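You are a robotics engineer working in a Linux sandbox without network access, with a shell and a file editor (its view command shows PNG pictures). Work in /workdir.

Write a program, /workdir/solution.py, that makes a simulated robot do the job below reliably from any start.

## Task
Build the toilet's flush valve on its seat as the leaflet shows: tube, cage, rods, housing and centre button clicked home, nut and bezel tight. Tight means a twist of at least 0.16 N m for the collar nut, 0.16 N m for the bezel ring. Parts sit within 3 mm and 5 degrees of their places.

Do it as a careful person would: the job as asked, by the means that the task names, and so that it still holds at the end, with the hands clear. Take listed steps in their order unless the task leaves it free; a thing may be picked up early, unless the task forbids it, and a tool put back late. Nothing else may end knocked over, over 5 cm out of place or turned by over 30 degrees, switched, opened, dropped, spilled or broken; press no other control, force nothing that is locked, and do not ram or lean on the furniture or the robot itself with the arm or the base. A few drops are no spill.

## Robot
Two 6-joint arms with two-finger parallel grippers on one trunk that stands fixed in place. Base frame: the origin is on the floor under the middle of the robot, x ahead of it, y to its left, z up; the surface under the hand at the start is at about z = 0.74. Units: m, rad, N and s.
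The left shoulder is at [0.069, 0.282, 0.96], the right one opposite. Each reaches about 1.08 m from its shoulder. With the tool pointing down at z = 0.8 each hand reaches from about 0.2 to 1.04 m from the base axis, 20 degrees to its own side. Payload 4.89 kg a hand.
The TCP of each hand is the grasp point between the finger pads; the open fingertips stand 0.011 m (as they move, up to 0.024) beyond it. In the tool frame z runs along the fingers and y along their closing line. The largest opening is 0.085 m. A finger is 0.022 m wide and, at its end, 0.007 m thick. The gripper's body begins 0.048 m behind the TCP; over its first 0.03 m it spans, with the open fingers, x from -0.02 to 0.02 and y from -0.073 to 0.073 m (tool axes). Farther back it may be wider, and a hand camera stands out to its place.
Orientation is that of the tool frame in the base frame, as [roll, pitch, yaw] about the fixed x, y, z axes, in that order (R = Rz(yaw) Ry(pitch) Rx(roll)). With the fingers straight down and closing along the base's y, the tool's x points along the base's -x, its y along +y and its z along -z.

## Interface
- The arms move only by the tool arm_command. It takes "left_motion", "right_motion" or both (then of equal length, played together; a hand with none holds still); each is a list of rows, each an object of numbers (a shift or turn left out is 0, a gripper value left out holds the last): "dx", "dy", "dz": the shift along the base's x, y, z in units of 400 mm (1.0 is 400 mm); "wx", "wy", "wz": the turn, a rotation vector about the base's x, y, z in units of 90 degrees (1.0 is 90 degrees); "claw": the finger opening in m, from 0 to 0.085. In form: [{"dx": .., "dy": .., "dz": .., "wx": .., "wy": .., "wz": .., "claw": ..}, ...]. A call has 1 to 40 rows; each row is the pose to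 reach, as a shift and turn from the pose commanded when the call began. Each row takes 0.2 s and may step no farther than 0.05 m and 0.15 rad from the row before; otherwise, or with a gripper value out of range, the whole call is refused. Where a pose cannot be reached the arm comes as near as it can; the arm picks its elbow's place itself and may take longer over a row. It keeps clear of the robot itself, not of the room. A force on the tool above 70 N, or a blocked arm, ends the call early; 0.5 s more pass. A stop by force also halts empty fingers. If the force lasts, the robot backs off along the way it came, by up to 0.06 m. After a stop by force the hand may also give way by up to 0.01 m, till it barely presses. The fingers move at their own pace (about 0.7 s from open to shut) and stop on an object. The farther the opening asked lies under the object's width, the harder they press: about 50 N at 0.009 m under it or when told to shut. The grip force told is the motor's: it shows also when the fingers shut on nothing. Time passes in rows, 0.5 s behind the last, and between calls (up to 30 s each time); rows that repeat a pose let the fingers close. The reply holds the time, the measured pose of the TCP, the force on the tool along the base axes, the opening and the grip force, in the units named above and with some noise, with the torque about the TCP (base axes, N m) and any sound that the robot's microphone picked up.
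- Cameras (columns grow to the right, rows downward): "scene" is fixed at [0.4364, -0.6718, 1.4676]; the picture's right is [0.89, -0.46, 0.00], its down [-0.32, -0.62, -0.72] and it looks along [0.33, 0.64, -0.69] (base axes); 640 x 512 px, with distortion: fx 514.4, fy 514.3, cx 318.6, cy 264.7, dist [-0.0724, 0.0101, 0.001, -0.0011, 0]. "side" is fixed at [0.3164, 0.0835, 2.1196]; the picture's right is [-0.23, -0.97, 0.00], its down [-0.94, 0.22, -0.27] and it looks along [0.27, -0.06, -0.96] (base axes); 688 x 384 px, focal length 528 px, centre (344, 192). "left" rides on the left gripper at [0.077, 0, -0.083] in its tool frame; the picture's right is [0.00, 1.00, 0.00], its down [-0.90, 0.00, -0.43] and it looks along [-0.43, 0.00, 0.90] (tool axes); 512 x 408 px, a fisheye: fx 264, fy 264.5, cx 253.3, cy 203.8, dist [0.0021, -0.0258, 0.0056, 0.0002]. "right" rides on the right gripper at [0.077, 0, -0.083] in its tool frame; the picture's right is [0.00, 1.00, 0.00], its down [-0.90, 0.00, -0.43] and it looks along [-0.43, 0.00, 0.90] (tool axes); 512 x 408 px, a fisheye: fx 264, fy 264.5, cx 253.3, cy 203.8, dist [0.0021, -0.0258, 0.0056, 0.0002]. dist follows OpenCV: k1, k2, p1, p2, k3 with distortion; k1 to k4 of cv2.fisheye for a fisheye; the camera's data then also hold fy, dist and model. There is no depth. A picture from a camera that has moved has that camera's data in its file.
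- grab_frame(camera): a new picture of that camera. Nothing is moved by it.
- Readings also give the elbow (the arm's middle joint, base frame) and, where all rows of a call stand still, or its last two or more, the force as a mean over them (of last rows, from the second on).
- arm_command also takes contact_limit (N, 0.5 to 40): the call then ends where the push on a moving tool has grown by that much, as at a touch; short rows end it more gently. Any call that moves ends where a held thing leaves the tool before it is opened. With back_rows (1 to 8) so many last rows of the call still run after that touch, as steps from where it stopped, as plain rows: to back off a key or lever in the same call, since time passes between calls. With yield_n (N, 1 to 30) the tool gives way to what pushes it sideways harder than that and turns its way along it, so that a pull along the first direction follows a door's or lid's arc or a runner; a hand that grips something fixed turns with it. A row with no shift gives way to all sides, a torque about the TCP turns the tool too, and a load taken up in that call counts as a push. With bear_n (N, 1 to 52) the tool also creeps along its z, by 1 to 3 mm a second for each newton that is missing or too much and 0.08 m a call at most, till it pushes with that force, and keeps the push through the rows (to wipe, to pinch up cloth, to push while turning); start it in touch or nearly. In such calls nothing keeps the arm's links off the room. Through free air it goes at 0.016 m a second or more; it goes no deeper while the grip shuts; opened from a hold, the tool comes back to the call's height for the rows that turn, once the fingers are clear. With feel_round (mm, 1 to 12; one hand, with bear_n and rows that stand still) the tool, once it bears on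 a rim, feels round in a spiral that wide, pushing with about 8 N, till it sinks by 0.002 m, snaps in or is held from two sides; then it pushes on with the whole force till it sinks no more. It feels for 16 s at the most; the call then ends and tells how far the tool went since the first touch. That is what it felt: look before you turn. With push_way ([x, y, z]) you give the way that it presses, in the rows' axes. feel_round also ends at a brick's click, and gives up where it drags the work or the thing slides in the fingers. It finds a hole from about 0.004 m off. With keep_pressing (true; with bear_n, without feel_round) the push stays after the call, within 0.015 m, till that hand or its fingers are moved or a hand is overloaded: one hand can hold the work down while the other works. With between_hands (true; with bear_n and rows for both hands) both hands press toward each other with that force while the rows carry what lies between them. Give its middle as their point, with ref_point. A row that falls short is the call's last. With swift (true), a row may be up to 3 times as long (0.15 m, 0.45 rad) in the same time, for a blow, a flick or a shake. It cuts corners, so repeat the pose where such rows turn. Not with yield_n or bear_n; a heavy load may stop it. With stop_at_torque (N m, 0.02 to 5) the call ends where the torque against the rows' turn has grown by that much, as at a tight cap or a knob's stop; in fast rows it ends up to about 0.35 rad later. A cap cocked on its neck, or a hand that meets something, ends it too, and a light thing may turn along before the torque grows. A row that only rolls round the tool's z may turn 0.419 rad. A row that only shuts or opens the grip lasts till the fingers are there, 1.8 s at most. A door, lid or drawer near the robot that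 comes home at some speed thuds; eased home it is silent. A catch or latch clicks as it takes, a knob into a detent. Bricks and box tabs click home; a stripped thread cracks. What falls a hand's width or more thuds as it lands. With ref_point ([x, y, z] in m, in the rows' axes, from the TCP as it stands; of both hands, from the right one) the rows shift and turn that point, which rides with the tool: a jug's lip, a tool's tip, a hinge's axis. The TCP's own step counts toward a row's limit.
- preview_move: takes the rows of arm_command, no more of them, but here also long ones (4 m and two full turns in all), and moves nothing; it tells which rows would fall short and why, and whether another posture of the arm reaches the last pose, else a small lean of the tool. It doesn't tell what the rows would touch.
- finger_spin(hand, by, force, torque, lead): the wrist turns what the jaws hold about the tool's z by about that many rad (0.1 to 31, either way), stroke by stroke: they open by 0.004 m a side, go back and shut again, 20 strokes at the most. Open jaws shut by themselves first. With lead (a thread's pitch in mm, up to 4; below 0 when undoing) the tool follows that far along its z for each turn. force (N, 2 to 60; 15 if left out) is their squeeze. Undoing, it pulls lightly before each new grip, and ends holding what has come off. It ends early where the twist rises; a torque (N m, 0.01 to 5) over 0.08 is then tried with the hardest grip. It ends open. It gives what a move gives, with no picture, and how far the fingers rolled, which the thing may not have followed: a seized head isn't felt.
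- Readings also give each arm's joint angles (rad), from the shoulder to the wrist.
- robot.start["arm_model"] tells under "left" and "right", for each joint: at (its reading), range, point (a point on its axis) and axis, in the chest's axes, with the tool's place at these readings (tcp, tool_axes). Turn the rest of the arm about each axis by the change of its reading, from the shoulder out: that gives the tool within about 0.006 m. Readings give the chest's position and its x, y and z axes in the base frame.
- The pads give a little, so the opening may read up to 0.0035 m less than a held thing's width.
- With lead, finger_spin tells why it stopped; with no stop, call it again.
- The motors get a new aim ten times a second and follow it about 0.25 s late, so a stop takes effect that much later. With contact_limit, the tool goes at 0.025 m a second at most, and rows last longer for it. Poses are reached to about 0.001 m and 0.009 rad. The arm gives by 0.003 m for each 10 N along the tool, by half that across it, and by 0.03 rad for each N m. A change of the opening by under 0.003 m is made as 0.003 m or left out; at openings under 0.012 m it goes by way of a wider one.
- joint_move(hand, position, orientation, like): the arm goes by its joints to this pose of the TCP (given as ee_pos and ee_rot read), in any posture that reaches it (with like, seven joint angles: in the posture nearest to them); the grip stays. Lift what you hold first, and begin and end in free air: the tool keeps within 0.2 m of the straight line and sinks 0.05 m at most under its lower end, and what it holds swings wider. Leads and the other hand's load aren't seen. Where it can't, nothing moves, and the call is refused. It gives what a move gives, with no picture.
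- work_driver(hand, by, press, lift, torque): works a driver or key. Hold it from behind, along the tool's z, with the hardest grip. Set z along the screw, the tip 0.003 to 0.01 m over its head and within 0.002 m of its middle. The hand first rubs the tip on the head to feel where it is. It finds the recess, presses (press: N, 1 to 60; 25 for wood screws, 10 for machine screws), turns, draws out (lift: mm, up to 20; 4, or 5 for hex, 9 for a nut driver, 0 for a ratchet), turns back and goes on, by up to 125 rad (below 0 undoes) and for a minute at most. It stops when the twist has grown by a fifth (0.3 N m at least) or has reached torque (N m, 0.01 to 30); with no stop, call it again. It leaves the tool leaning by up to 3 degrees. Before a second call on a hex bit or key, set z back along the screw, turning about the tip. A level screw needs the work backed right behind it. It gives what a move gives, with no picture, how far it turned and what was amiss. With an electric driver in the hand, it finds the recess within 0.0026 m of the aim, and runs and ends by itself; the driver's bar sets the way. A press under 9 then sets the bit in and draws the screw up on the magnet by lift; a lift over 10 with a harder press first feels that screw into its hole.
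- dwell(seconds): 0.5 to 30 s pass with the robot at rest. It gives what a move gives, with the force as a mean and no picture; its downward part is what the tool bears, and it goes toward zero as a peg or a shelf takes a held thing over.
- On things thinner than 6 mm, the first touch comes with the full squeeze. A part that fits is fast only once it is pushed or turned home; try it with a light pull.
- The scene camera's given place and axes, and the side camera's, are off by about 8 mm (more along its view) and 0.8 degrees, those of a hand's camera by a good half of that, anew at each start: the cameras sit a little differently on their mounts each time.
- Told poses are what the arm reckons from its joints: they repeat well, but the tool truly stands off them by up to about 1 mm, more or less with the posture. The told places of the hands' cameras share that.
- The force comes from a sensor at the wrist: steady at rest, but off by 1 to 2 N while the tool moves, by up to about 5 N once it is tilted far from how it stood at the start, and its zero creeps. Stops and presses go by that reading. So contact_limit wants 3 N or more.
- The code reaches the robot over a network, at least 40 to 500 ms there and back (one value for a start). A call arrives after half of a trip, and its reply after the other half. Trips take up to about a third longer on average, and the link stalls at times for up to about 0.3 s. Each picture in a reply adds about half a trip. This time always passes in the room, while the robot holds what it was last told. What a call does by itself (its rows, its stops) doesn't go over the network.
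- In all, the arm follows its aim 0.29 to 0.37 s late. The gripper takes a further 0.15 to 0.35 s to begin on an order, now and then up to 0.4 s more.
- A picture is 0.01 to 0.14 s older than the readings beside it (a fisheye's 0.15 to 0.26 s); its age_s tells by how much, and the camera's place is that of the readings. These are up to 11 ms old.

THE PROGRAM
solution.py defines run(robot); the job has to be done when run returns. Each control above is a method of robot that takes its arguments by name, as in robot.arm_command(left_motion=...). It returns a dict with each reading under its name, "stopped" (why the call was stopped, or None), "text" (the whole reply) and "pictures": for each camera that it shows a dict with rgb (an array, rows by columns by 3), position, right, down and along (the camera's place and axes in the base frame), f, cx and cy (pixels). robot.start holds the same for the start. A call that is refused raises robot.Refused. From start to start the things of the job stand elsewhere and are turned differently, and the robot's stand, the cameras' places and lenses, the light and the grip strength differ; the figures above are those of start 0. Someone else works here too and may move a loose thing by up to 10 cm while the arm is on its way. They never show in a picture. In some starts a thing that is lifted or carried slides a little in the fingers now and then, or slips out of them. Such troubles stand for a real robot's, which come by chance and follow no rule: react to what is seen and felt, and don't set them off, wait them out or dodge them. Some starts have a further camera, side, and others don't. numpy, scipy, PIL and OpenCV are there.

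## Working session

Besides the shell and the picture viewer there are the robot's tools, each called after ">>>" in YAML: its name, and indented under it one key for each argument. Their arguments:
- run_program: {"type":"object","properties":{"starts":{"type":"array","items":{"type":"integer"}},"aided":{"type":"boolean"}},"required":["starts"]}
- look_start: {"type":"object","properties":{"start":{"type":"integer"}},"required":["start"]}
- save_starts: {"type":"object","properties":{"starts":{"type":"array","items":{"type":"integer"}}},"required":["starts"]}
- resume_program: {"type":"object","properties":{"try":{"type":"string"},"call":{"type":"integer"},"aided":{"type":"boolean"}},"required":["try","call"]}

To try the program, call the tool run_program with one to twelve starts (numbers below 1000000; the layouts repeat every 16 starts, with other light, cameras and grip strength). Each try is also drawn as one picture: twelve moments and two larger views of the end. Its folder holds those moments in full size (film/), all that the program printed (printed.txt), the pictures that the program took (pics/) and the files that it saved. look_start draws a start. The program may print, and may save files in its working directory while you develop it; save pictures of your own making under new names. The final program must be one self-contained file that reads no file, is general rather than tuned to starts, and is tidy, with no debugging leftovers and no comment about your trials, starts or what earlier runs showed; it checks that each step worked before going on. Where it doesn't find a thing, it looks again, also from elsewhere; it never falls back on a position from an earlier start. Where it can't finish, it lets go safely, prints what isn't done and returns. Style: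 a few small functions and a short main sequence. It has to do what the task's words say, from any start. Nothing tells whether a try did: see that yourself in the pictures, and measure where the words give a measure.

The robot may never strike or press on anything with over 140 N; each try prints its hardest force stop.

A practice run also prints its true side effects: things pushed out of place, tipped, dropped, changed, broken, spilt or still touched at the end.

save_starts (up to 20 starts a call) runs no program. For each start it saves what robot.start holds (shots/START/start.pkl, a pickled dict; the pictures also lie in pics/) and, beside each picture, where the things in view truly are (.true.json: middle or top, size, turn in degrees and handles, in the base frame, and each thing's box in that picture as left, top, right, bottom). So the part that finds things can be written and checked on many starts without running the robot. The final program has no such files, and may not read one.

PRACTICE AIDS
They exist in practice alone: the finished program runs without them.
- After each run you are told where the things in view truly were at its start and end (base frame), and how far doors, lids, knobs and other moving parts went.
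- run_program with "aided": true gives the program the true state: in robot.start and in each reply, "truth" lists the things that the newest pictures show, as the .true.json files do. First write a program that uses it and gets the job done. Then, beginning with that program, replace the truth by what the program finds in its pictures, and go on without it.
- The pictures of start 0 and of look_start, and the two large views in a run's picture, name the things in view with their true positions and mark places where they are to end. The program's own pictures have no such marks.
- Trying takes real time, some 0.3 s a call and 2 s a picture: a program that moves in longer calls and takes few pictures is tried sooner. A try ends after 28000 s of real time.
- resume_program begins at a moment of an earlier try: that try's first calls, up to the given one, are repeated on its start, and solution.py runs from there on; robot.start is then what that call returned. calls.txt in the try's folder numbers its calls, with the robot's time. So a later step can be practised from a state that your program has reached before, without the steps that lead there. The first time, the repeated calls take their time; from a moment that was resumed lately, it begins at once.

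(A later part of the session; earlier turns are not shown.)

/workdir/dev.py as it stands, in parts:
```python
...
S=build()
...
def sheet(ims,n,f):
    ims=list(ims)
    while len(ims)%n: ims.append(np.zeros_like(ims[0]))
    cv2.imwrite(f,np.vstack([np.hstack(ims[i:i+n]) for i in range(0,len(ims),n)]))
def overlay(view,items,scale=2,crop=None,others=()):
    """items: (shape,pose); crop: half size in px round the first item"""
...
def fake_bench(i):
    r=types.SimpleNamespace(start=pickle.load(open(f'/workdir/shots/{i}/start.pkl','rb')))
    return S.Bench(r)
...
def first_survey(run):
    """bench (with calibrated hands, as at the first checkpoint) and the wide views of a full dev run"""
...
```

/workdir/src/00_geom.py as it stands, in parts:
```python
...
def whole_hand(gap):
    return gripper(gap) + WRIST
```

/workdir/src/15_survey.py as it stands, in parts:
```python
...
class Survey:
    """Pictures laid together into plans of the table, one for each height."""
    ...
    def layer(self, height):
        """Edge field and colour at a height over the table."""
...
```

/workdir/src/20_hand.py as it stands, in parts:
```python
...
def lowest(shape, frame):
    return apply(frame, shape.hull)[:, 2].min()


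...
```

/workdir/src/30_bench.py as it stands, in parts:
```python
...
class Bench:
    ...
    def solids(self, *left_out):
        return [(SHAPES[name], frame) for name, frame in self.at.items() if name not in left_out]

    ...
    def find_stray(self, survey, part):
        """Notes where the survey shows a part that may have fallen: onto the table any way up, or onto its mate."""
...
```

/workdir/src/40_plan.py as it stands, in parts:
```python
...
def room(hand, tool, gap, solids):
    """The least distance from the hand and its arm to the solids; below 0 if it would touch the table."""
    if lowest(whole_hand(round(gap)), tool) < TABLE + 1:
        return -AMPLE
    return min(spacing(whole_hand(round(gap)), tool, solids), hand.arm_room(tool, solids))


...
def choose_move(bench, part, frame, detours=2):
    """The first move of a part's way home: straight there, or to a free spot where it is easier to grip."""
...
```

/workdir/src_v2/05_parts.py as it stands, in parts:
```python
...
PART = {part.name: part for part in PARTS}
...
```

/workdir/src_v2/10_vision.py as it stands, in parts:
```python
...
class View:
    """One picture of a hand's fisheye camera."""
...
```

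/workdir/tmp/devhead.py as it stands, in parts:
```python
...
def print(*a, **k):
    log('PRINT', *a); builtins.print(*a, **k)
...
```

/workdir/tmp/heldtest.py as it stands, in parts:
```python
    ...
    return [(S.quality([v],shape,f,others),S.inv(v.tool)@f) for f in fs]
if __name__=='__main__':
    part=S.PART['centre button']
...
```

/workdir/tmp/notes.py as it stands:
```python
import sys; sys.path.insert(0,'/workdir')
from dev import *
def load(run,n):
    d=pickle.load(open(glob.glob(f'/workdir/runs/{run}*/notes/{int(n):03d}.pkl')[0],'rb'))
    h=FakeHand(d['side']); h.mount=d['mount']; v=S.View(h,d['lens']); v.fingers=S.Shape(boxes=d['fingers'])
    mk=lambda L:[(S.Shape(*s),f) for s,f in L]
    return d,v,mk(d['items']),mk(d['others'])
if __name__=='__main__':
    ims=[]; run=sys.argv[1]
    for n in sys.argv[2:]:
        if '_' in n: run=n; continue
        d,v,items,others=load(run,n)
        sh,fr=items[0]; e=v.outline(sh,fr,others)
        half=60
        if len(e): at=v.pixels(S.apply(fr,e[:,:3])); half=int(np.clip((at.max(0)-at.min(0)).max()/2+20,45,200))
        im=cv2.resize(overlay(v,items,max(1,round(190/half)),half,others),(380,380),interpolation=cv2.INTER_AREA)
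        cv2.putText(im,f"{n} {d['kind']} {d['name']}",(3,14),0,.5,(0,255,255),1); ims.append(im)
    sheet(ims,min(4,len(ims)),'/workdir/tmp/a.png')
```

>>> run_program:
  starts: [0,1,2,3,4,5,6,7,8]
  aided: true

```text
start 0: the program ran to its end; ended at 539 s after 179 calls; force stops 0; side effects: dual cage on the floor; picture: runs/028_start0/film.png
truly, at the start (base frame, m): seal disc middle [0.607, 0.266, 0.752], turned -152.0 degrees; ring float middle [0.705, 0.381, 0.755], turned -63.0 degrees; stop collar middle [0.716, 0.216, 0.748], turned -1.0 degrees; small float middle [0.727, 0.297, 0.756], turned -145.0 degrees; slider weight middle [0.921, -0.013, 0.751], turned -13.0 degrees; top bridge middle [0.654, -0.363, 0.745], turned -90.0 degrees; ring button middle [0.699, -0.199, 0.754], turned -159.0 degrees; overflow tube middle [0.854, 0.23, 0.83], turned -118.0 degrees; valve cage middle [0.592, -0.041, 0.786], turned -168.0 degrees; guide rod middle [0.832, 0.188, 0.787], turned -118.0 degrees; guide rod middle [0.812, 0.151, 0.787], turned -118.0 degrees; collar nut middle [0.556, -0.288, 0.746], turned 149.0 degrees; button housing middle [0.906, -0.25, 0.756], turned 161.0 degrees; centre button middle [0.928, -0.168, 0.75], turned 60.0 degrees; bezel ring middle [0.849, -0.133, 0.747], turned 38.0 degrees
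truly, at the end (base frame, m):

start 1: the program ran to its end; ended at 597 s after 187 calls; force stops 0; side effects: dual cage on the floor; picture: runs/028_start1/film.png
truly, at the start (base frame, m): seal disc middle [0.469, 0.324, 0.752], turned 92.0 degrees; ring float middle [0.659, 0.191, 0.755], turned -168.0 degrees; stop collar middle [0.85, 0.345, 0.748], turned 127.0 degrees; small float middle [0.673, 0.292, 0.756], turned 114.0 degrees; slider weight middle [0.488, 0.445, 0.751], turned -157.0 degrees; top bridge middle [0.502, -0.018, 0.745], turned 137.0 degrees; ring button middle [0.422, -0.248, 0.754], turned 174.0 degrees; overflow tube middle [0.582, 0.476, 0.83], turned -74.0 degrees; valve cage middle [0.569, 0.296, 0.786], turned -89.0 degrees; guide rod middle [0.595, 0.43, 0.787], turned -74.0 degrees; guide rod middle [0.607, 0.39, 0.787], turned -74.0 degrees; collar nut middle [0.45, 0.206, 0.746], turned -108.0 degrees; button housing middle [0.663, 0.093, 0.756], turned 82.0 degrees; centre button middle [0.4, -0.041, 0.75], turned -23.0 degrees; bezel ring middle [0.571, -0.124, 0.747], turned -161.0 degrees; parts holder middle [0.593, 0.436, 0.751], turned -74.0 degrees
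truly, at the end (base frame, m): seal disc middle [0.476, 0.327, 0.752], turned 84.0 degrees; ring float middle [0.802, 0.24, 0.768], turned 112.0 degrees; stop collar middle [0.748, 0.28, 0.751], turned -37.0 degrees; small float middle [0.691, 0.303, 0.755], turned 139.0 degrees; slider weight middle [0.493, 0.407, 0.751], turned -168.0 degrees; top bridge middle [0.521, -0.017, 0.745], turned 166.0 degrees; ring button middle [0.431, -0.216, 0.754], turned -173.0 degrees; overflow tube middle [0.58, 0.453, 0.846], turned -74.0 degrees; valve cage middle [-0.033, 1.338, 0.047], turned 99.0 degrees; guide rod middle [0.594, 0.404, 0.803], turned -97.0 degrees; guide rod middle [0.607, 0.39, 0.787], turned -74.0 degrees; collar nut middle [0.457, 0.243, 0.746], turned -83.0 degrees; button housing middle [0.662, 0.09, 0.756], turned 94.0 degrees; centre button middle [0.542, -0.206, 0.75], turned 104.0 degrees; bezel ring middle [0.571, -0.102, 0.747], turned -166.0 degrees; parts holder middle [0.593, 0.436, 0.751], turned -74.0 degrees

start 2: the program ran to its end; ended at 657 s after 189 calls; force stops 0; side effects: dual cage on the floor; picture: runs/028_start2/film.png
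truly, at the start (base frame, m): seal disc middle [0.527, 0.156, 0.752], turned -96.0 degrees; ring float middle [0.504, 0.047, 0.755], turned 36.0 degrees; stop collar middle [0.531, 0.281, 0.748], turned 165.0 degrees; small float middle [0.748, 0.289, 0.756], turned -94.0 degrees; slider weight middle [0.461, 0.293, 0.751], turned 76.0 degrees; top bridge middle [0.481, -0.163, 0.745], turned 65.0 degrees; ring button middle [0.586, -0.221, 0.754], turned 97.0 degrees; overflow tube middle [0.629, 0.316, 0.83], turned -96.0 degrees; valve cage middle [0.529, 0.406, 0.786], turned 5.0 degrees; guide rod middle [0.624, 0.268, 0.787], turned -96.0 degrees; guide rod middle [0.62, 0.226, 0.787], turned -96.0 degrees; collar nut middle [0.692, -0.191, 0.746], turned 117.0 degrees; button housing middle [0.746, -0.341, 0.756], turned -17.0 degrees; centre button middle [0.723, -0.024, 0.75], turned -51.0 degrees; bezel ring middle [0.736, 0.091, 0.747], turned -86.0 degrees; parts holder middle [0.624, 0.274, 0.751], turned -96.0 degrees
truly, at the end (base frame, m):

start 3: the program ran to its end; ended at 649 s after 183 calls; force stops 0; side effects: dual cage on the floor; picture: runs/028_start3/film.png
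truly, at the start (base frame, m): seal disc middle [0.549, -0.04, 0.752], turned -158.0 degrees; ring float middle [0.718, 0.287, 0.755], turned -103.0 degrees; stop collar middle [0.551, 0.28, 0.748], turned -79.0 degrees; small float middle [0.504, 0.352, 0.756], turned -31.0 degrees; slider weight middle [0.799, 0.266, 0.751], turned -178.0 degrees; top bridge middle [0.735, -0.287, 0.745], turned -42.0 degrees; ring button middle [0.537, -0.191, 0.754], turned -44.0 degrees; overflow tube middle [0.786, 0.446, 0.83], turned -86.0 degrees; valve cage middle [0.54, 0.133, 0.786], turned 91.0 degrees; guide rod middle [0.789, 0.398, 0.787], turned -86.0 degrees; guide rod middle [0.792, 0.356, 0.787], turned -86.0 degrees; collar nut middle [0.771, 0.001, 0.746], turned -144.0 degrees; button housing middle [0.824, 0.167, 0.756], turned -165.0 degrees; centre button middle [0.796, -0.067, 0.75], turned -161.0 degrees; bezel ring middle [0.643, -0.166, 0.747], turned -14.0 degrees; parts holder middle [0.789, 0.404, 0.751], turned -86.0 degrees
truly, at the end (base frame, m):

start 4: the program ran to its end; ended at 534 s after 177 calls; force stops 0; side effects: none; picture: runs/028_start4/film.png
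truly, at the start (base frame, m): seal disc middle [0.787, 0.125, 0.752], turned 27.0 degrees; ring float middle [0.475, 0.111, 0.755], turned 146.0 degrees; stop collar middle [0.808, 0.391, 0.748], turned 38.0 degrees; small float middle [0.807, 0.271, 0.756], turned 175.0 degrees; slider weight middle [0.505, 0.372, 0.751], turned -139.0 degrees; top bridge middle [0.798, -0.066, 0.745], turned -175.0 degrees; ring button middle [0.483, -0.125, 0.754], turned -109.0 degrees; overflow tube middle [0.618, 0.386, 0.83], turned -61.0 degrees; valve cage middle [0.492, 0.238, 0.786], turned -2.0 degrees; guide rod middle [0.642, 0.344, 0.787], turned -61.0 degrees; guide rod middle [0.662, 0.308, 0.787], turned -61.0 degrees; collar nut middle [0.724, -0.311, 0.746], turned -117.0 degrees; button housing middle [0.556, -0.173, 0.756], turned 96.0 degrees; centre button middle [0.506, -0.041, 0.75], turned 79.0 degrees; bezel ring middle [0.723, -0.171, 0.747], turned 113.0 degrees; parts holder middle [0.639, 0.35, 0.751], turned -61.0 degrees
truly, at the end (base frame, m):

start 5: the program ran to its end; ended at 582 s after 188 calls; force stops 0; side effects: dual cage on the floor; dual weight on the floor; picture: runs/028_start5/film.png
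truly, at the start (base frame, m): seal disc middle [0.46, 0.277, 0.752], turned -14.0 degrees; ring float middle [0.843, 0.241, 0.755], turned -4.0 degrees; stop collar middle [0.693, 0.356, 0.748], turned -153.0 degrees; small float middle [0.453, 0.116, 0.756], turned -83.0 degrees; slider weight middle [0.601, 0.344, 0.751], turned 103.0 degrees; top bridge middle [0.584, -0.265, 0.745], turned 133.0 degrees; ring button middle [0.489, -0.373, 0.754], turned 18.0 degrees; overflow tube middle [0.625, 0.26, 0.83], turned -89.0 degrees; valve cage middle [0.768, -0.041, 0.786], turned 118.0 degrees; guide rod middle [0.627, 0.212, 0.787], turned -89.0 degrees; guide rod middle [0.628, 0.17, 0.787], turned -89.0 degrees; collar nut middle [0.525, 0.098, 0.746], turned -23.0 degrees; button housing middle [0.644, -0.385, 0.756], turned 173.0 degrees; centre button middle [0.685, -0.171, 0.75], turned -141.0 degrees; bezel ring middle [0.491, -0.075, 0.747], turned 92.0 degrees; parts holder middle [0.626, 0.218, 0.751], turned -89.0 degrees
truly, at the end (base frame, m):

start 6: the program ran to its end; ended at 599 s after 186 calls; force stops 0; side effects: none; picture: runs/028_start6/film.png
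truly, at the start (base frame, m): seal disc middle [0.91, 0.394, 0.752], turned -76.0 degrees; ring float middle [0.623, 0.269, 0.755], turned 120.0 degrees; stop collar middle [0.535, 0.415, 0.748], turned -53.0 degrees; small float middle [0.817, 0.193, 0.756], turned -114.0 degrees; slider weight middle [0.566, 0.536, 0.751], turned -124.0 degrees; top bridge middle [0.555, -0.097, 0.745], turned 81.0 degrees; ring button middle [0.543, 0.064, 0.754], turned 125.0 degrees; overflow tube middle [0.765, 0.384, 0.83], turned -70.0 degrees; valve cage middle [0.816, 0.084, 0.786], turned -13.0 degrees; guide rod middle [0.782, 0.339, 0.787], turned -70.0 degrees; guide rod middle [0.796, 0.3, 0.787], turned -70.0 degrees; collar nut middle [0.587, -0.216, 0.746], turned 27.0 degrees; button housing middle [0.758, -0.028, 0.756], turned -87.0 degrees; centre button middle [0.816, -0.167, 0.75], turned -146.0 degrees; bezel ring middle [0.523, 0.155, 0.747], turned -73.0 degrees; parts holder middle [0.779, 0.345, 0.751], turned -70.0 degrees
truly, at the end (base frame, m): seal disc middle [0.894, 0.377, 0.752], turned -77.0 degrees; ring float middle [0.623, 0.269, 0.755], turned 120.0 degrees; stop collar middle [0.551, 0.39, 0.748], turned -44.0 degrees; small float middle [1.038, 0.138, 0.755], turned 165.0 degrees; slider weight middle [0.58, 0.507, 0.751], turned -111.0 degrees; top bridge middle [0.586, -0.076, 0.745], turned 89.0 degrees; ring button middle [0.567, 0.072, 0.754], turned 116.0 degrees; overflow tube middle [0.747, 0.453, 0.768], turned 22.0 degrees; valve cage middle [0.803, 0.261, 0.787], turned 14.0 degrees; guide rod middle [0.771, 0.316, 0.803], turned -87.0 degrees; guide rod middle [0.738, 0.205, 0.746], turned 13.0 degrees; collar nut middle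 [0.593, -0.194, 0.746], turned 37.0 degrees; button housing middle [0.762, -0.033, 0.756], turned -107.0 degrees; centre button middle [0.776, -0.159, 0.75], turned 121.0 degrees; bezel ring middle [0.555, 0.157, 0.747], turned -74.0 degrees

start 7: the program ran to its end; ended at 585 s after 184 calls; force stops 0; side effects: dual big on the floor; picture: runs/028_start7/film.png
truly, at the start (base frame, m): seal disc middle [0.563, 0.062, 0.752], turned 159.0 degrees; ring float middle [0.649, 0.523, 0.755], turned 36.0 degrees; stop collar middle [0.808, 0.458, 0.748], turned -113.0 degrees; small float middle [0.694, 0.401, 0.756], turned 5.0 degrees; slider weight middle [0.643, 0.385, 0.751], turned 56.0 degrees; top bridge middle [0.774, -0.128, 0.745], turned -69.0 degrees; ring button middle [0.746, -0.329, 0.754], turned -110.0 degrees; overflow tube middle [0.786, 0.323, 0.83], turned -115.0 degrees; valve cage middle [0.603, 0.206, 0.786], turned 170.0 degrees; guide rod middle [0.766, 0.28, 0.787], turned -115.0 degrees; guide rod middle [0.748, 0.242, 0.787], turned -115.0 degrees; collar nut middle [0.877, 0.201, 0.746], turned -175.0 degrees; button housing middle [0.637, -0.242, 0.756], turned 177.0 degrees; centre button middle [0.887, 0.017, 0.75], turned -44.0 degrees; bezel ring middle [0.654, -0.127, 0.747], turned 174.0 degrees; parts holder middle [0.768, 0.285, 0.751], turned -115.0 degrees
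truly, at the end (base frame, m): seal disc middle [0.59, 0.059, 0.752], turned 155.0 degrees; ring float middle [0.673, 0.472, 0.768], turned 34.0 degrees; stop collar middle [0.759, 0.523, 0.748], turned 164.0 degrees; small float middle [0.684, 0.413, 0.755], turned 20.0 degrees; slider weight middle [0.65, 0.358, 0.751], turned 52.0 degrees; top bridge middle [0.763, -0.12, 0.745], turned -93.0 degrees; ring button middle [0.68, -0.718, 0.014], turned 4.0 degrees; overflow tube middle [0.78, 0.298, 0.846], turned -115.0 degrees; valve cage middle [0.555, 0.259, 0.786], turned 169.0 degrees; guide rod middle [0.763, 0.258, 0.804], turned -114.0 degrees; guide rod middle [0.653, 0.216, 0.746], turned 172.0 degrees; collar nut middle [0.865, 0.203, 0.746], turned 152.0 degrees; button housing middle [0.643, -0.222, 0.756], turned -178.0 degrees; centre button middle [0.85, 0.058, 0.75], turned 85.0 degrees; bezel ring middle [0.662, -0.098, 0.747], turned 170.0 degrees

start 8: the program ran to its end; ended at 612 s after 187 calls; force stops 0; side effects: dual cage on the floor; picture: runs/028_start8/film.png
truly, at the start (base frame, m): seal disc middle [0.398, 0.092, 0.752], turned -160.0 degrees; ring float middle [0.412, 0.527, 0.755], turned 48.0 degrees; stop collar middle [0.49, 0.503, 0.748], turned -151.0 degrees; small float middle [0.451, 0.365, 0.756], turned -64.0 degrees; slider weight middle [0.341, 0.267, 0.751], turned -152.0 degrees; top bridge middle [0.55, -0.342, 0.745], turned 75.0 degrees; ring button middle [0.406, -0.09, 0.754], turned -154.0 degrees; overflow tube middle [0.706, 0.247, 0.83], turned -109.0 degrees; valve cage middle [0.424, 0.247, 0.786], turned -91.0 degrees; guide rod middle [0.69, 0.202, 0.787], turned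 -109.0 degrees; guide rod middle [0.676, 0.162, 0.787], turned -109.0 degrees; collar nut middle [0.71, 0.06, 0.746], turned -64.0 degrees; button housing middle [0.503, -0.169, 0.756], turned 80.0 degrees; centre button middle [0.387, -0.203, 0.75], turned 113.0 degrees; bezel ring middle [0.663, -0.068, 0.747], turned -13.0 degrees; parts holder middle [0.692, 0.207, 0.751], turned -109.0 degrees
truly, at the end (base frame, m):
```

```bash
cd /workdir && python - <<'E'
import pickle,glob,numpy as np,collections
T=collections.defaultdict(list)
for d in sorted(glob.glob('runs/028_*')):
    r=pickle.load(open(d+'/drops.pkl','rb'))
    for n,at in r['drops'].items():
        t=r['truth'].get(n)
        if 'rod' in n: continue
        T[n].append((r['height'],'?' if not t else '%d:t%d%s'%(np.linalg.norm(1000*np.array(t['centre'][:2])-at[:2,3]),t['tilt'],'F' if t['centre'][2]<.5 else 'H' if t['foot_top_z'][0]>.745 else '')))
for n,v in T.items(): print('%-15s'%n,' | '.join(' '.join(b for a,b in v if a==h) for h in (60,130,250)))
E
grep -h skip runs/028_*/log.txt | sort -k2 | cut -c1-100
```

```text
bezel ring      ? ? 15:t0 | 1:t0 ? 11:t0 | ? ? ?
centre button   ? ? 49:t90 | 232:t90 ? 27:t90 | ? ?
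ring button     ? ? 6:t0 | 13:t0 ? 412:t0F | ? ? ?
button housing  ? ? 26:t0 | 19:t0 ? 2:t0 | ? ? ?
collar nut      ? ? 2:t0 | 51:t0 ? 15:t180 | ? ? ?
top bridge      ? ? 22:t0 | 18:t0 ? 11:t0 | ? ? ?
stop collar     ? ? 10:t0 | 100:t90 ? 95:t180 | ? ? ?
slider weight   ? ? 13:t0 | 18:t0 ? 7:t0 | ? ? ?
valve cage      ? ? 174:t177 | 1221:t135F ? | ? ? ?
ring float      ? | 166:t90 37:t90 | ? ?
overflow tube   ? ? 88:t100 | 3:t0H 5:t0H | ? ? ?
seal disc       ? ? 3:t0 | 21:t0 ? 7:t0 | ? ? ?
small float     ? 241:t90 | 41:t90 ? 34:t90 | ? ? ?
[63] skip something is in the way of the centre button
[122] skip something is in the way of the first rod
[130] skip something is in the way of the first rod
[130] skip something is in the way of the first rod
[130] skip something is in the way of the first rod
[143] skip something is in the way of the ring float
[144] skip something is in the way of the ring float
[141] skip the left hand did not get where it had to
[139] skip the ring float is not where it was
[140] skip the ring float is not where it was
[98] skip the small float is not where it was
[134] skip the valve cage is not where it was
```

```bash
cd /workdir && grep -B6 "skip something is in the way of the centre" runs/028_*/log.txt | cut -c1-200; grep -B5 "did not get" runs/028_*/log.txt | cut -c1-250; grep -h "force on the tool\|blocked" runs/028_*/log.txt | cut -c1-200; tail -5 runs/028_start0/replies.txt | cut -c1-300;  python - <<'E'
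import pickle
for s in (0,2,3): print(pickle.load(open(f'/workdir/runs/028_start{s}/drops.pkl','rb'))['truth'].keys())
E
```

```text
runs/028_start8/log.txt-[51] CHECKPOINT first
runs/028_start8/log.txt-[53] #1 spot bezel ring fit=0.57 moved=[0.18 0.63 0.01]
runs/028_start8/log.txt-[58]   >> heard: thud
runs/028_start8/log.txt-[62] #2 spot centre button fit=0.53 moved=[0.12 0.43 0.  ]
runs/028_start8/log.txt:[63] skip something is in the way of the centre button
runs/028_start4/log.txt-[133] #12 spot valve cage fit=0.44 moved=[-0.57  0.13  0.03]
runs/028_start4/log.txt-[138]   >> heard: thud, thud, thud
runs/028_start4/log.txt-[140] #13 spot ring float fit=-0.01 moved=[ 9.91 -0.41  0.  ]
runs/028_start4/log.txt-[140] skip the ring float is not where it was
runs/028_start4/log.txt-[141]   >> stopped in row 4 (left hand): the held thing left the tool; the commanded pose is now the measured one
runs/028_start4/log.txt:[141] skip the left hand did not get where it had to
chest axes: [[1.0, 0.0, 0.0], [0.0, 1.0, 0.0], [0.0, 0.0, 1.0]]
=== 178 grab_frame {'camera': 'scene'}
taken
=== 179 grab_frame {'camera': 'side'}
taken
dict_keys([])
dict_keys([])
dict_keys([])
```

View /workdir/runs/028_start0/film.png

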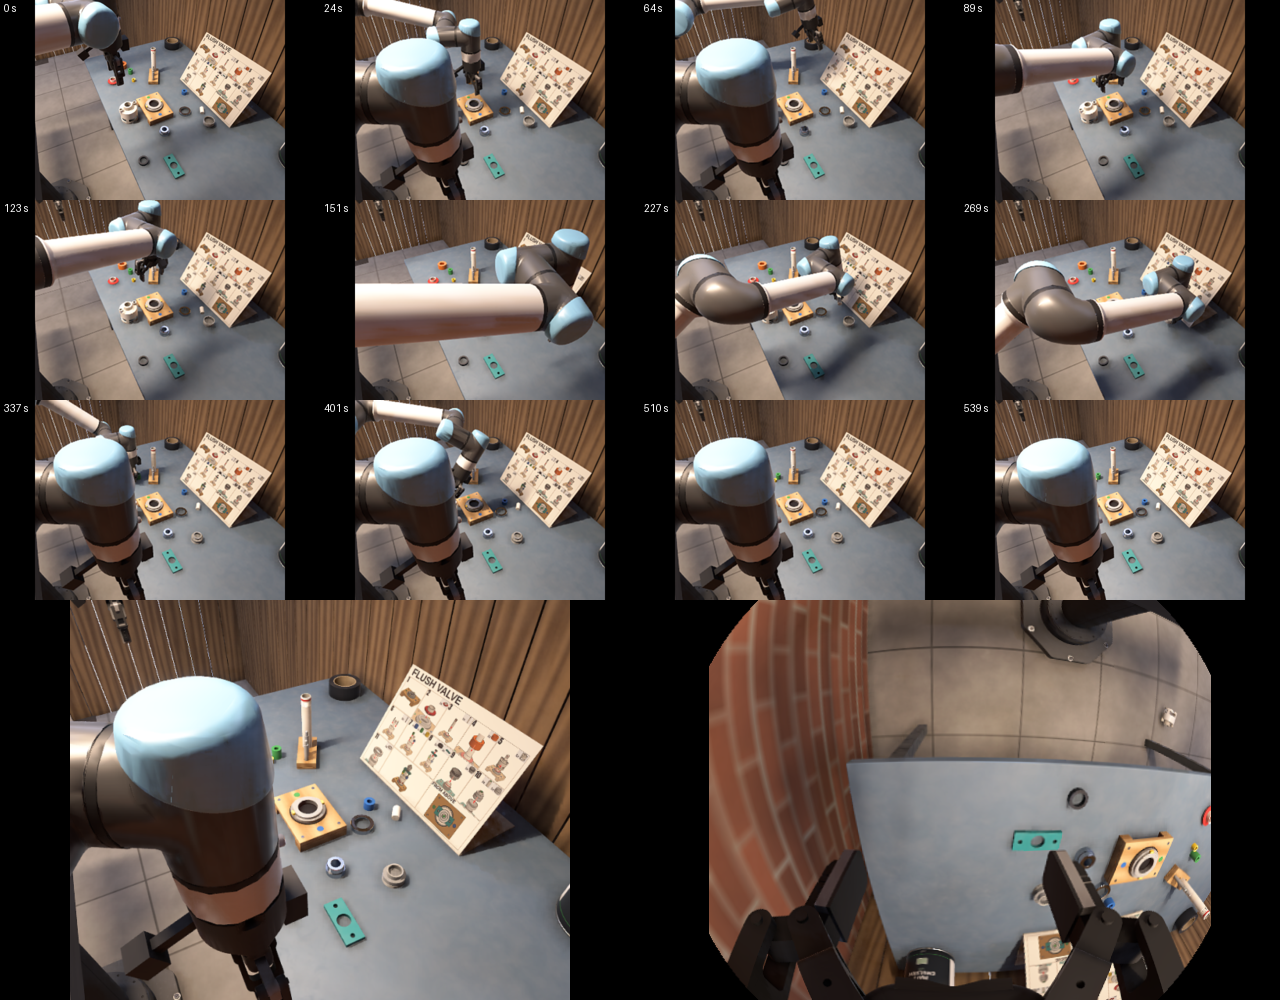

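```bash
cd /workdir && awk '/^=== 61 /{f=1} /^=== 65 /{f=0} f' runs/028_start8/replies.txt | grep -v "^left\|^chest" | cut -c1-330; cat runs/028_start8/calls.txt | sed -n 60,65p; python - <<'E'
import sys; sys.path.insert(0,'/workdir')
from dev import *
np.set_printoptions(suppress=True,precision=2,linewidth=200)
b,st,views=first_survey('028_start8'); b.at=st['at']; b.places=st['places']; S.say=print
del b.at['bezel ring']
p=S.PART['centre button']; pl=S.choose_move(b,p,b.at[p.name]); t=b.at[p.name]@pl.grip
print(pl.hand.side,t,S.lowest(S.whole_hand(32),t),S.room(pl.hand,t,32,b.solids(p.name)))
E
```

```text
=== 61 arm_command {}
clock: 224.2
right_ee_pos: [0.4503, -0.5004, 1.0798]
right_ee_rot: [-3.142, -0.002, -3.136]
right_force: [-0.6, -0.1, 0.1]
right_mean force: [-0.56, -0.17, -0.09]
right_wrist_torque: [0.01, -0.07, 0.01]
right_finger_gap: 0.0851
right_grip_force: 0.2
right_joint angles: [-0.546, -0.269, 0.0, 1.962, 1.689, 1.571, -0.552]
right_elbow: [-0.0328, -0.3548, 1.37]
=== 62 grab_frame {'camera': 'left'}
taken
=== 63 arm_command {'contact_limit': 6}
clock: 228.8
right_ee_pos: [0.4503, -0.5004, 1.0798]
right_ee_rot: [-3.142, -0.002, -3.136]
right_force: [-0.6, -0.3, -0.2]
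right_wrist_torque: [0.03, -0.07, 0.01]
right_finger_gap: 0.0851
right_grip_force: 0.1
right_joint angles: [-0.546, -0.269, 0.0, 1.962, 1.689, 1.571, -0.552]
right_elbow: [-0.0328, -0.3548, 1.37]
stopped in row 18 (left hand): the force on the tool changed by as much as was asked; the commanded pose now lies on the row's line, as far along as the tool got
=== 64 arm_command {}
clock: 237.5
right_ee_pos: [0.4504, -0.5004, 1.0798]
right_ee_rot: [-3.142, -0.002, -3.136]
right_force: [-0.8, -0.4, -0.9]
right_wrist_torque: [0.05, -0.1, 0.01]
right_finger_gap: 0.0851
right_grip_force: 0.1
right_joint angles: [-0.546, -0.269, 0.0, 1.962, 1.689, 1.571, -0.552]
right_elbow: [-0.0328, -0.3548, 1.37]
60 222.9 s arm_command
61 224.2 s arm_command
62 224.3 s grab_frame
63 228.8 s arm_command
64 237.5 s arm_command
65 238.8 s arm_command
left [[  -0.38    0.92    0.09  376.24]
 [   0.9     0.39   -0.2  -179.32]
 [  -0.22    0.     -0.98  767.62]
 [   0.      0.      0.      1.  ]] 742.5366944235136 12
```

```bash
cd /workdir && awk '/^=== 59 /{f=1} /^=== 64 /{f=0} f' runs/028_start8/replies.txt | grep "^left_\(ee\|force\|joint\|fing\)\|^===" | cut -c1-200; grep -B3 -A3 "centre button" runs/023_start8/log.txt | head; python tmp/notes.py 028_start8 2; cp tmp/a.png tmp/b.png; python - <<'E'
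import sys; sys.path.insert(0,'/workdir'); sys.path.insert(0,'/workdir/tmp')
from notes import *
d,v,items,others=load('028_start8',2); print(items[0][1].round(2))
cv2.imwrite('/workdir/tmp/a.png',overlay(v,items,2))
E
```

```text
=== 59 arm_command {}
left_ee_pos: [0.4497, 0.5003, 1.0804]
left_ee_rot: [3.14, 0.002, 3.138]
left_force: [0.5, 0.9, 0.1]
left_finger_gap: 0.0851
left_joint angles: [-0.546, -0.274, 0.0, 1.965, 1.693, 1.571, -0.55]
=== 60 arm_command {}
left_ee_pos: [0.376, -0.1795, 0.8179]
left_ee_rot: [-3.134, 0.218, 1.978]
left_force: [0.0, 0.6, 0.5]
left_finger_gap: 0.0314
left_joint angles: [0.86, 0.593, 0.0, 1.768, 2.569, 1.499, -0.297]
=== 61 arm_command {}
left_ee_pos: [0.3761, -0.1796, 0.8177]
left_ee_rot: [-3.134, 0.218, 1.978]
left_force: [-0.1, 0.6, 0.5]
left_finger_gap: 0.0314
left_joint angles: [0.86, 0.593, 0.0, 1.768, 2.569, 1.499, -0.297]
=== 62 grab_frame {'camera': 'left'}
=== 63 arm_command {'contact_limit': 6}
left_ee_pos: [0.3755, -0.1799, 0.7761]
left_ee_rot: [3.138, 0.216, 1.993]
left_force: [0.8, 0.4, 0.6]
left_finger_gap: 0.0314
left_joint angles: [0.867, 0.668, 0.0, 1.78, 2.658, 1.515, -0.276]
[100] down [ 0.37 -0.17  1.91] [2.  0.8 0.1]
[101] [528.7  48.3 832.4] F [2.8 0.5 0.1] gap 55.9 37.7 the left tool went since the first touch: [-0.0011, -0.0003, 0.0006] | stopped in row 5 (left hand): it sank and bears again, or is held from two sides; the commanded pose is now the measured one
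[101] PRINT the ring float does not go down; looking again
[101] PRINT Stopped: the ring float does not go down. Not done: ring float, valve cage, first rod, second rod, slider weight, stop collar, small float, top bridge, collar nut, button housing, ring button, centre button, bezel ring.
[[ 0.0000e+00 -9.1000e-01 -4.1000e-01  3.9404e+02]
 [-0.0000e+00 -4.1000e-01  9.1000e-01 -2.2085e+02]
 [-1.0000e+00  0.0000e+00 -0.0000e+00  7.5000e+02]
 [ 0.0000e+00  0.0000e+00  0.0000e+00  1.0000e+00]]
```

View /workdir/tmp/a.png

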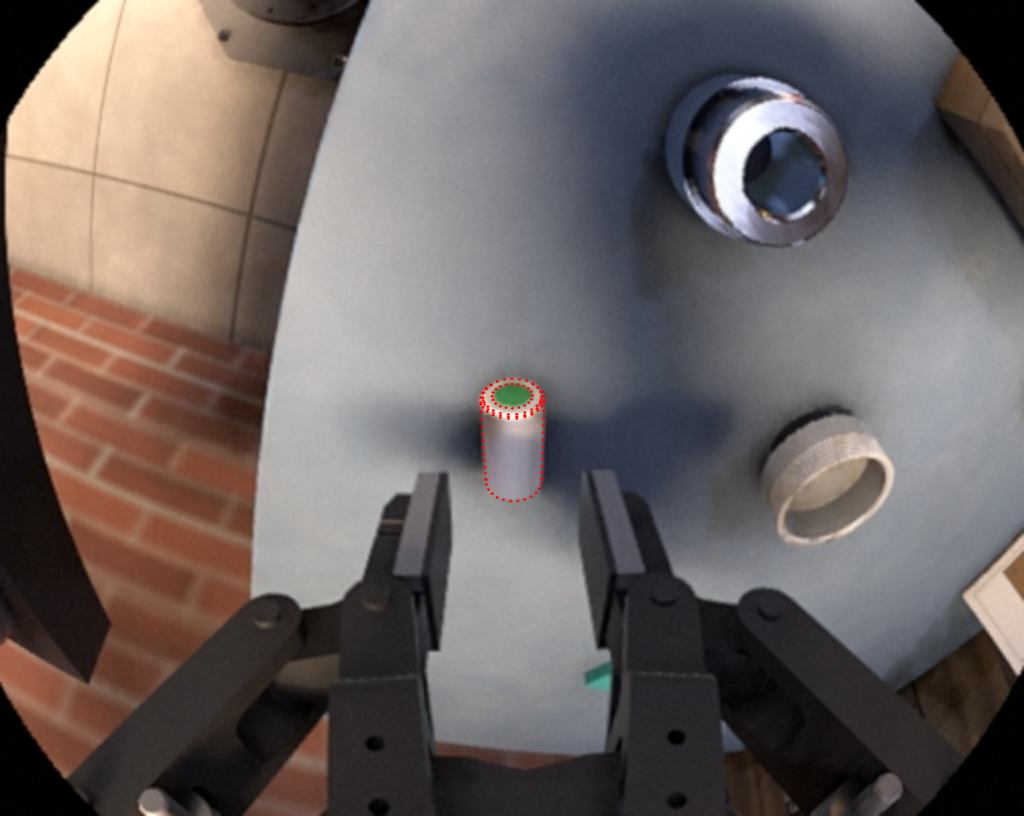

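```bash
cd /workdir && cat > tmp/stray2.py <<'E'
import sys; sys.path.insert(0,'/workdir')
from dev import *
np.set_printoptions(suppress=True,precision=2,linewidth=200)
def load_sweep(f):
    d=pickle.load(open(f,'rb')); start=int(f.split('start')[1].split('/')[0]); b=fake_bench(start%16); hands={h.side:h for h in b.hands}
    for s in hands: hands[s].mount=d['mounts'][s]
    b.at=dict(d['at']); b.built=list(d['built'])
    return b,[S.View(hands[s],p) for s,p in d['views']]
if __name__=='__main__':
    ims=[]
    for run in sys.argv[1:]:
        b,views=load_sweep(glob.glob(f'runs/{run}/sweep_*.pkl')[-1])
        sv=S.Survey(views); x,y=b.at['seat'][:2,3]
        sv.X,sv.Y=np.arange(x-260,x+340,1.5),np.arange(y-600,y+600,1.5)
        im=sv.layer(10)[1][...,::-1].copy(); cv2.putText(im,run,(2,14),0,.5,(0,255,255),1); ims.append(im)
    sheet(ims,2,'tmp/a.png')
E
python tmp/stray2.py 028_start{0,3,4,2,5,8}; python - <<'E'
import sys; sys.path.insert(0,'/workdir'); sys.path.insert(0,'/workdir/tmp')
from stray2 import *
S.say=print
b,views=load_sweep(glob.glob('runs/028_start8/sweep_*.pkl')[0]); sv=S.Survey(views); t=time.time()
b.find_stray(sv,S.PART['centre button']); print(time.time()-t)
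E
```

```text
stray centre button [(0.46, 0, array([ 404., -132.,  750.])), (0.43, -1, array([486., -60., 778.])), (0.32, -1, array([438., 496., 778.])), (0.29, 1, array([486., -59., 740.]))]
12.049235820770264Traceback (most recent call last):
  File "/workdir/tmp/stray2.py", line 16, in <module>
    sheet(ims,2,'tmp/a.png')
    ~~~~~^^^^^^^^^^^^^^^^^^^
  File "/workdir/dev.py", line 22, in sheet
    cv2.imwrite(f,np.vstack([np.hstack(ims[i:i+n]) for i in range(0,len(ims),n)]))
                             ~~~~~~~~~^^^^^^^^^^^^
    return _nx.concatenate(arrs, 1, dtype=dtype, casting=casting)
           ~~~~~~~~~~~~~~~^^^^^^^^^^^^^^^^^^^^^^^^^^^^^^^^^^^^^^^
ValueError: all the input array dimensions except for the concatenation axis must match exactly, but along dimension 0, the array at index 0 has size 401 and the array at index 1 has size 400
```

View /workdir/tmp/a.png

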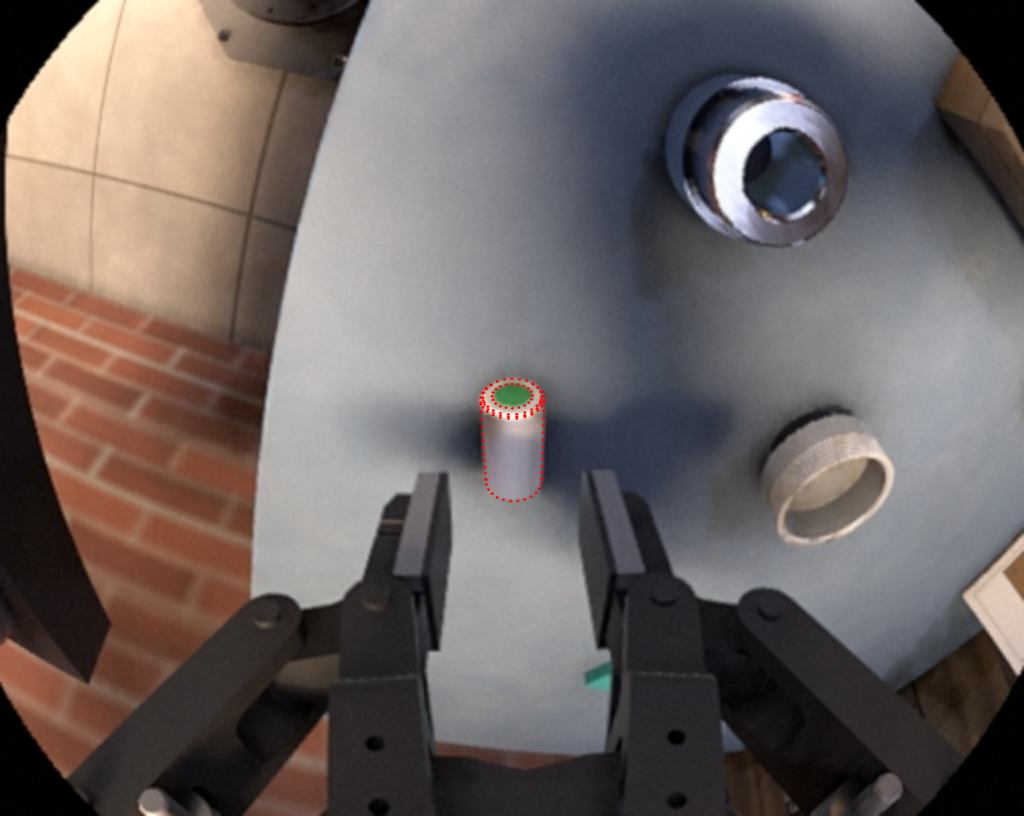

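```bash
cd /workdir && sed -i 's/sv.X,sv.Y=.*/sv.X,sv.Y=x-260+1.5*np.arange(400),y-600+1.5*np.arange(800)/' tmp/stray2.py && python tmp/stray2.py 028_start{0,3,4,2,5,8}
```

```text
(no output)
```

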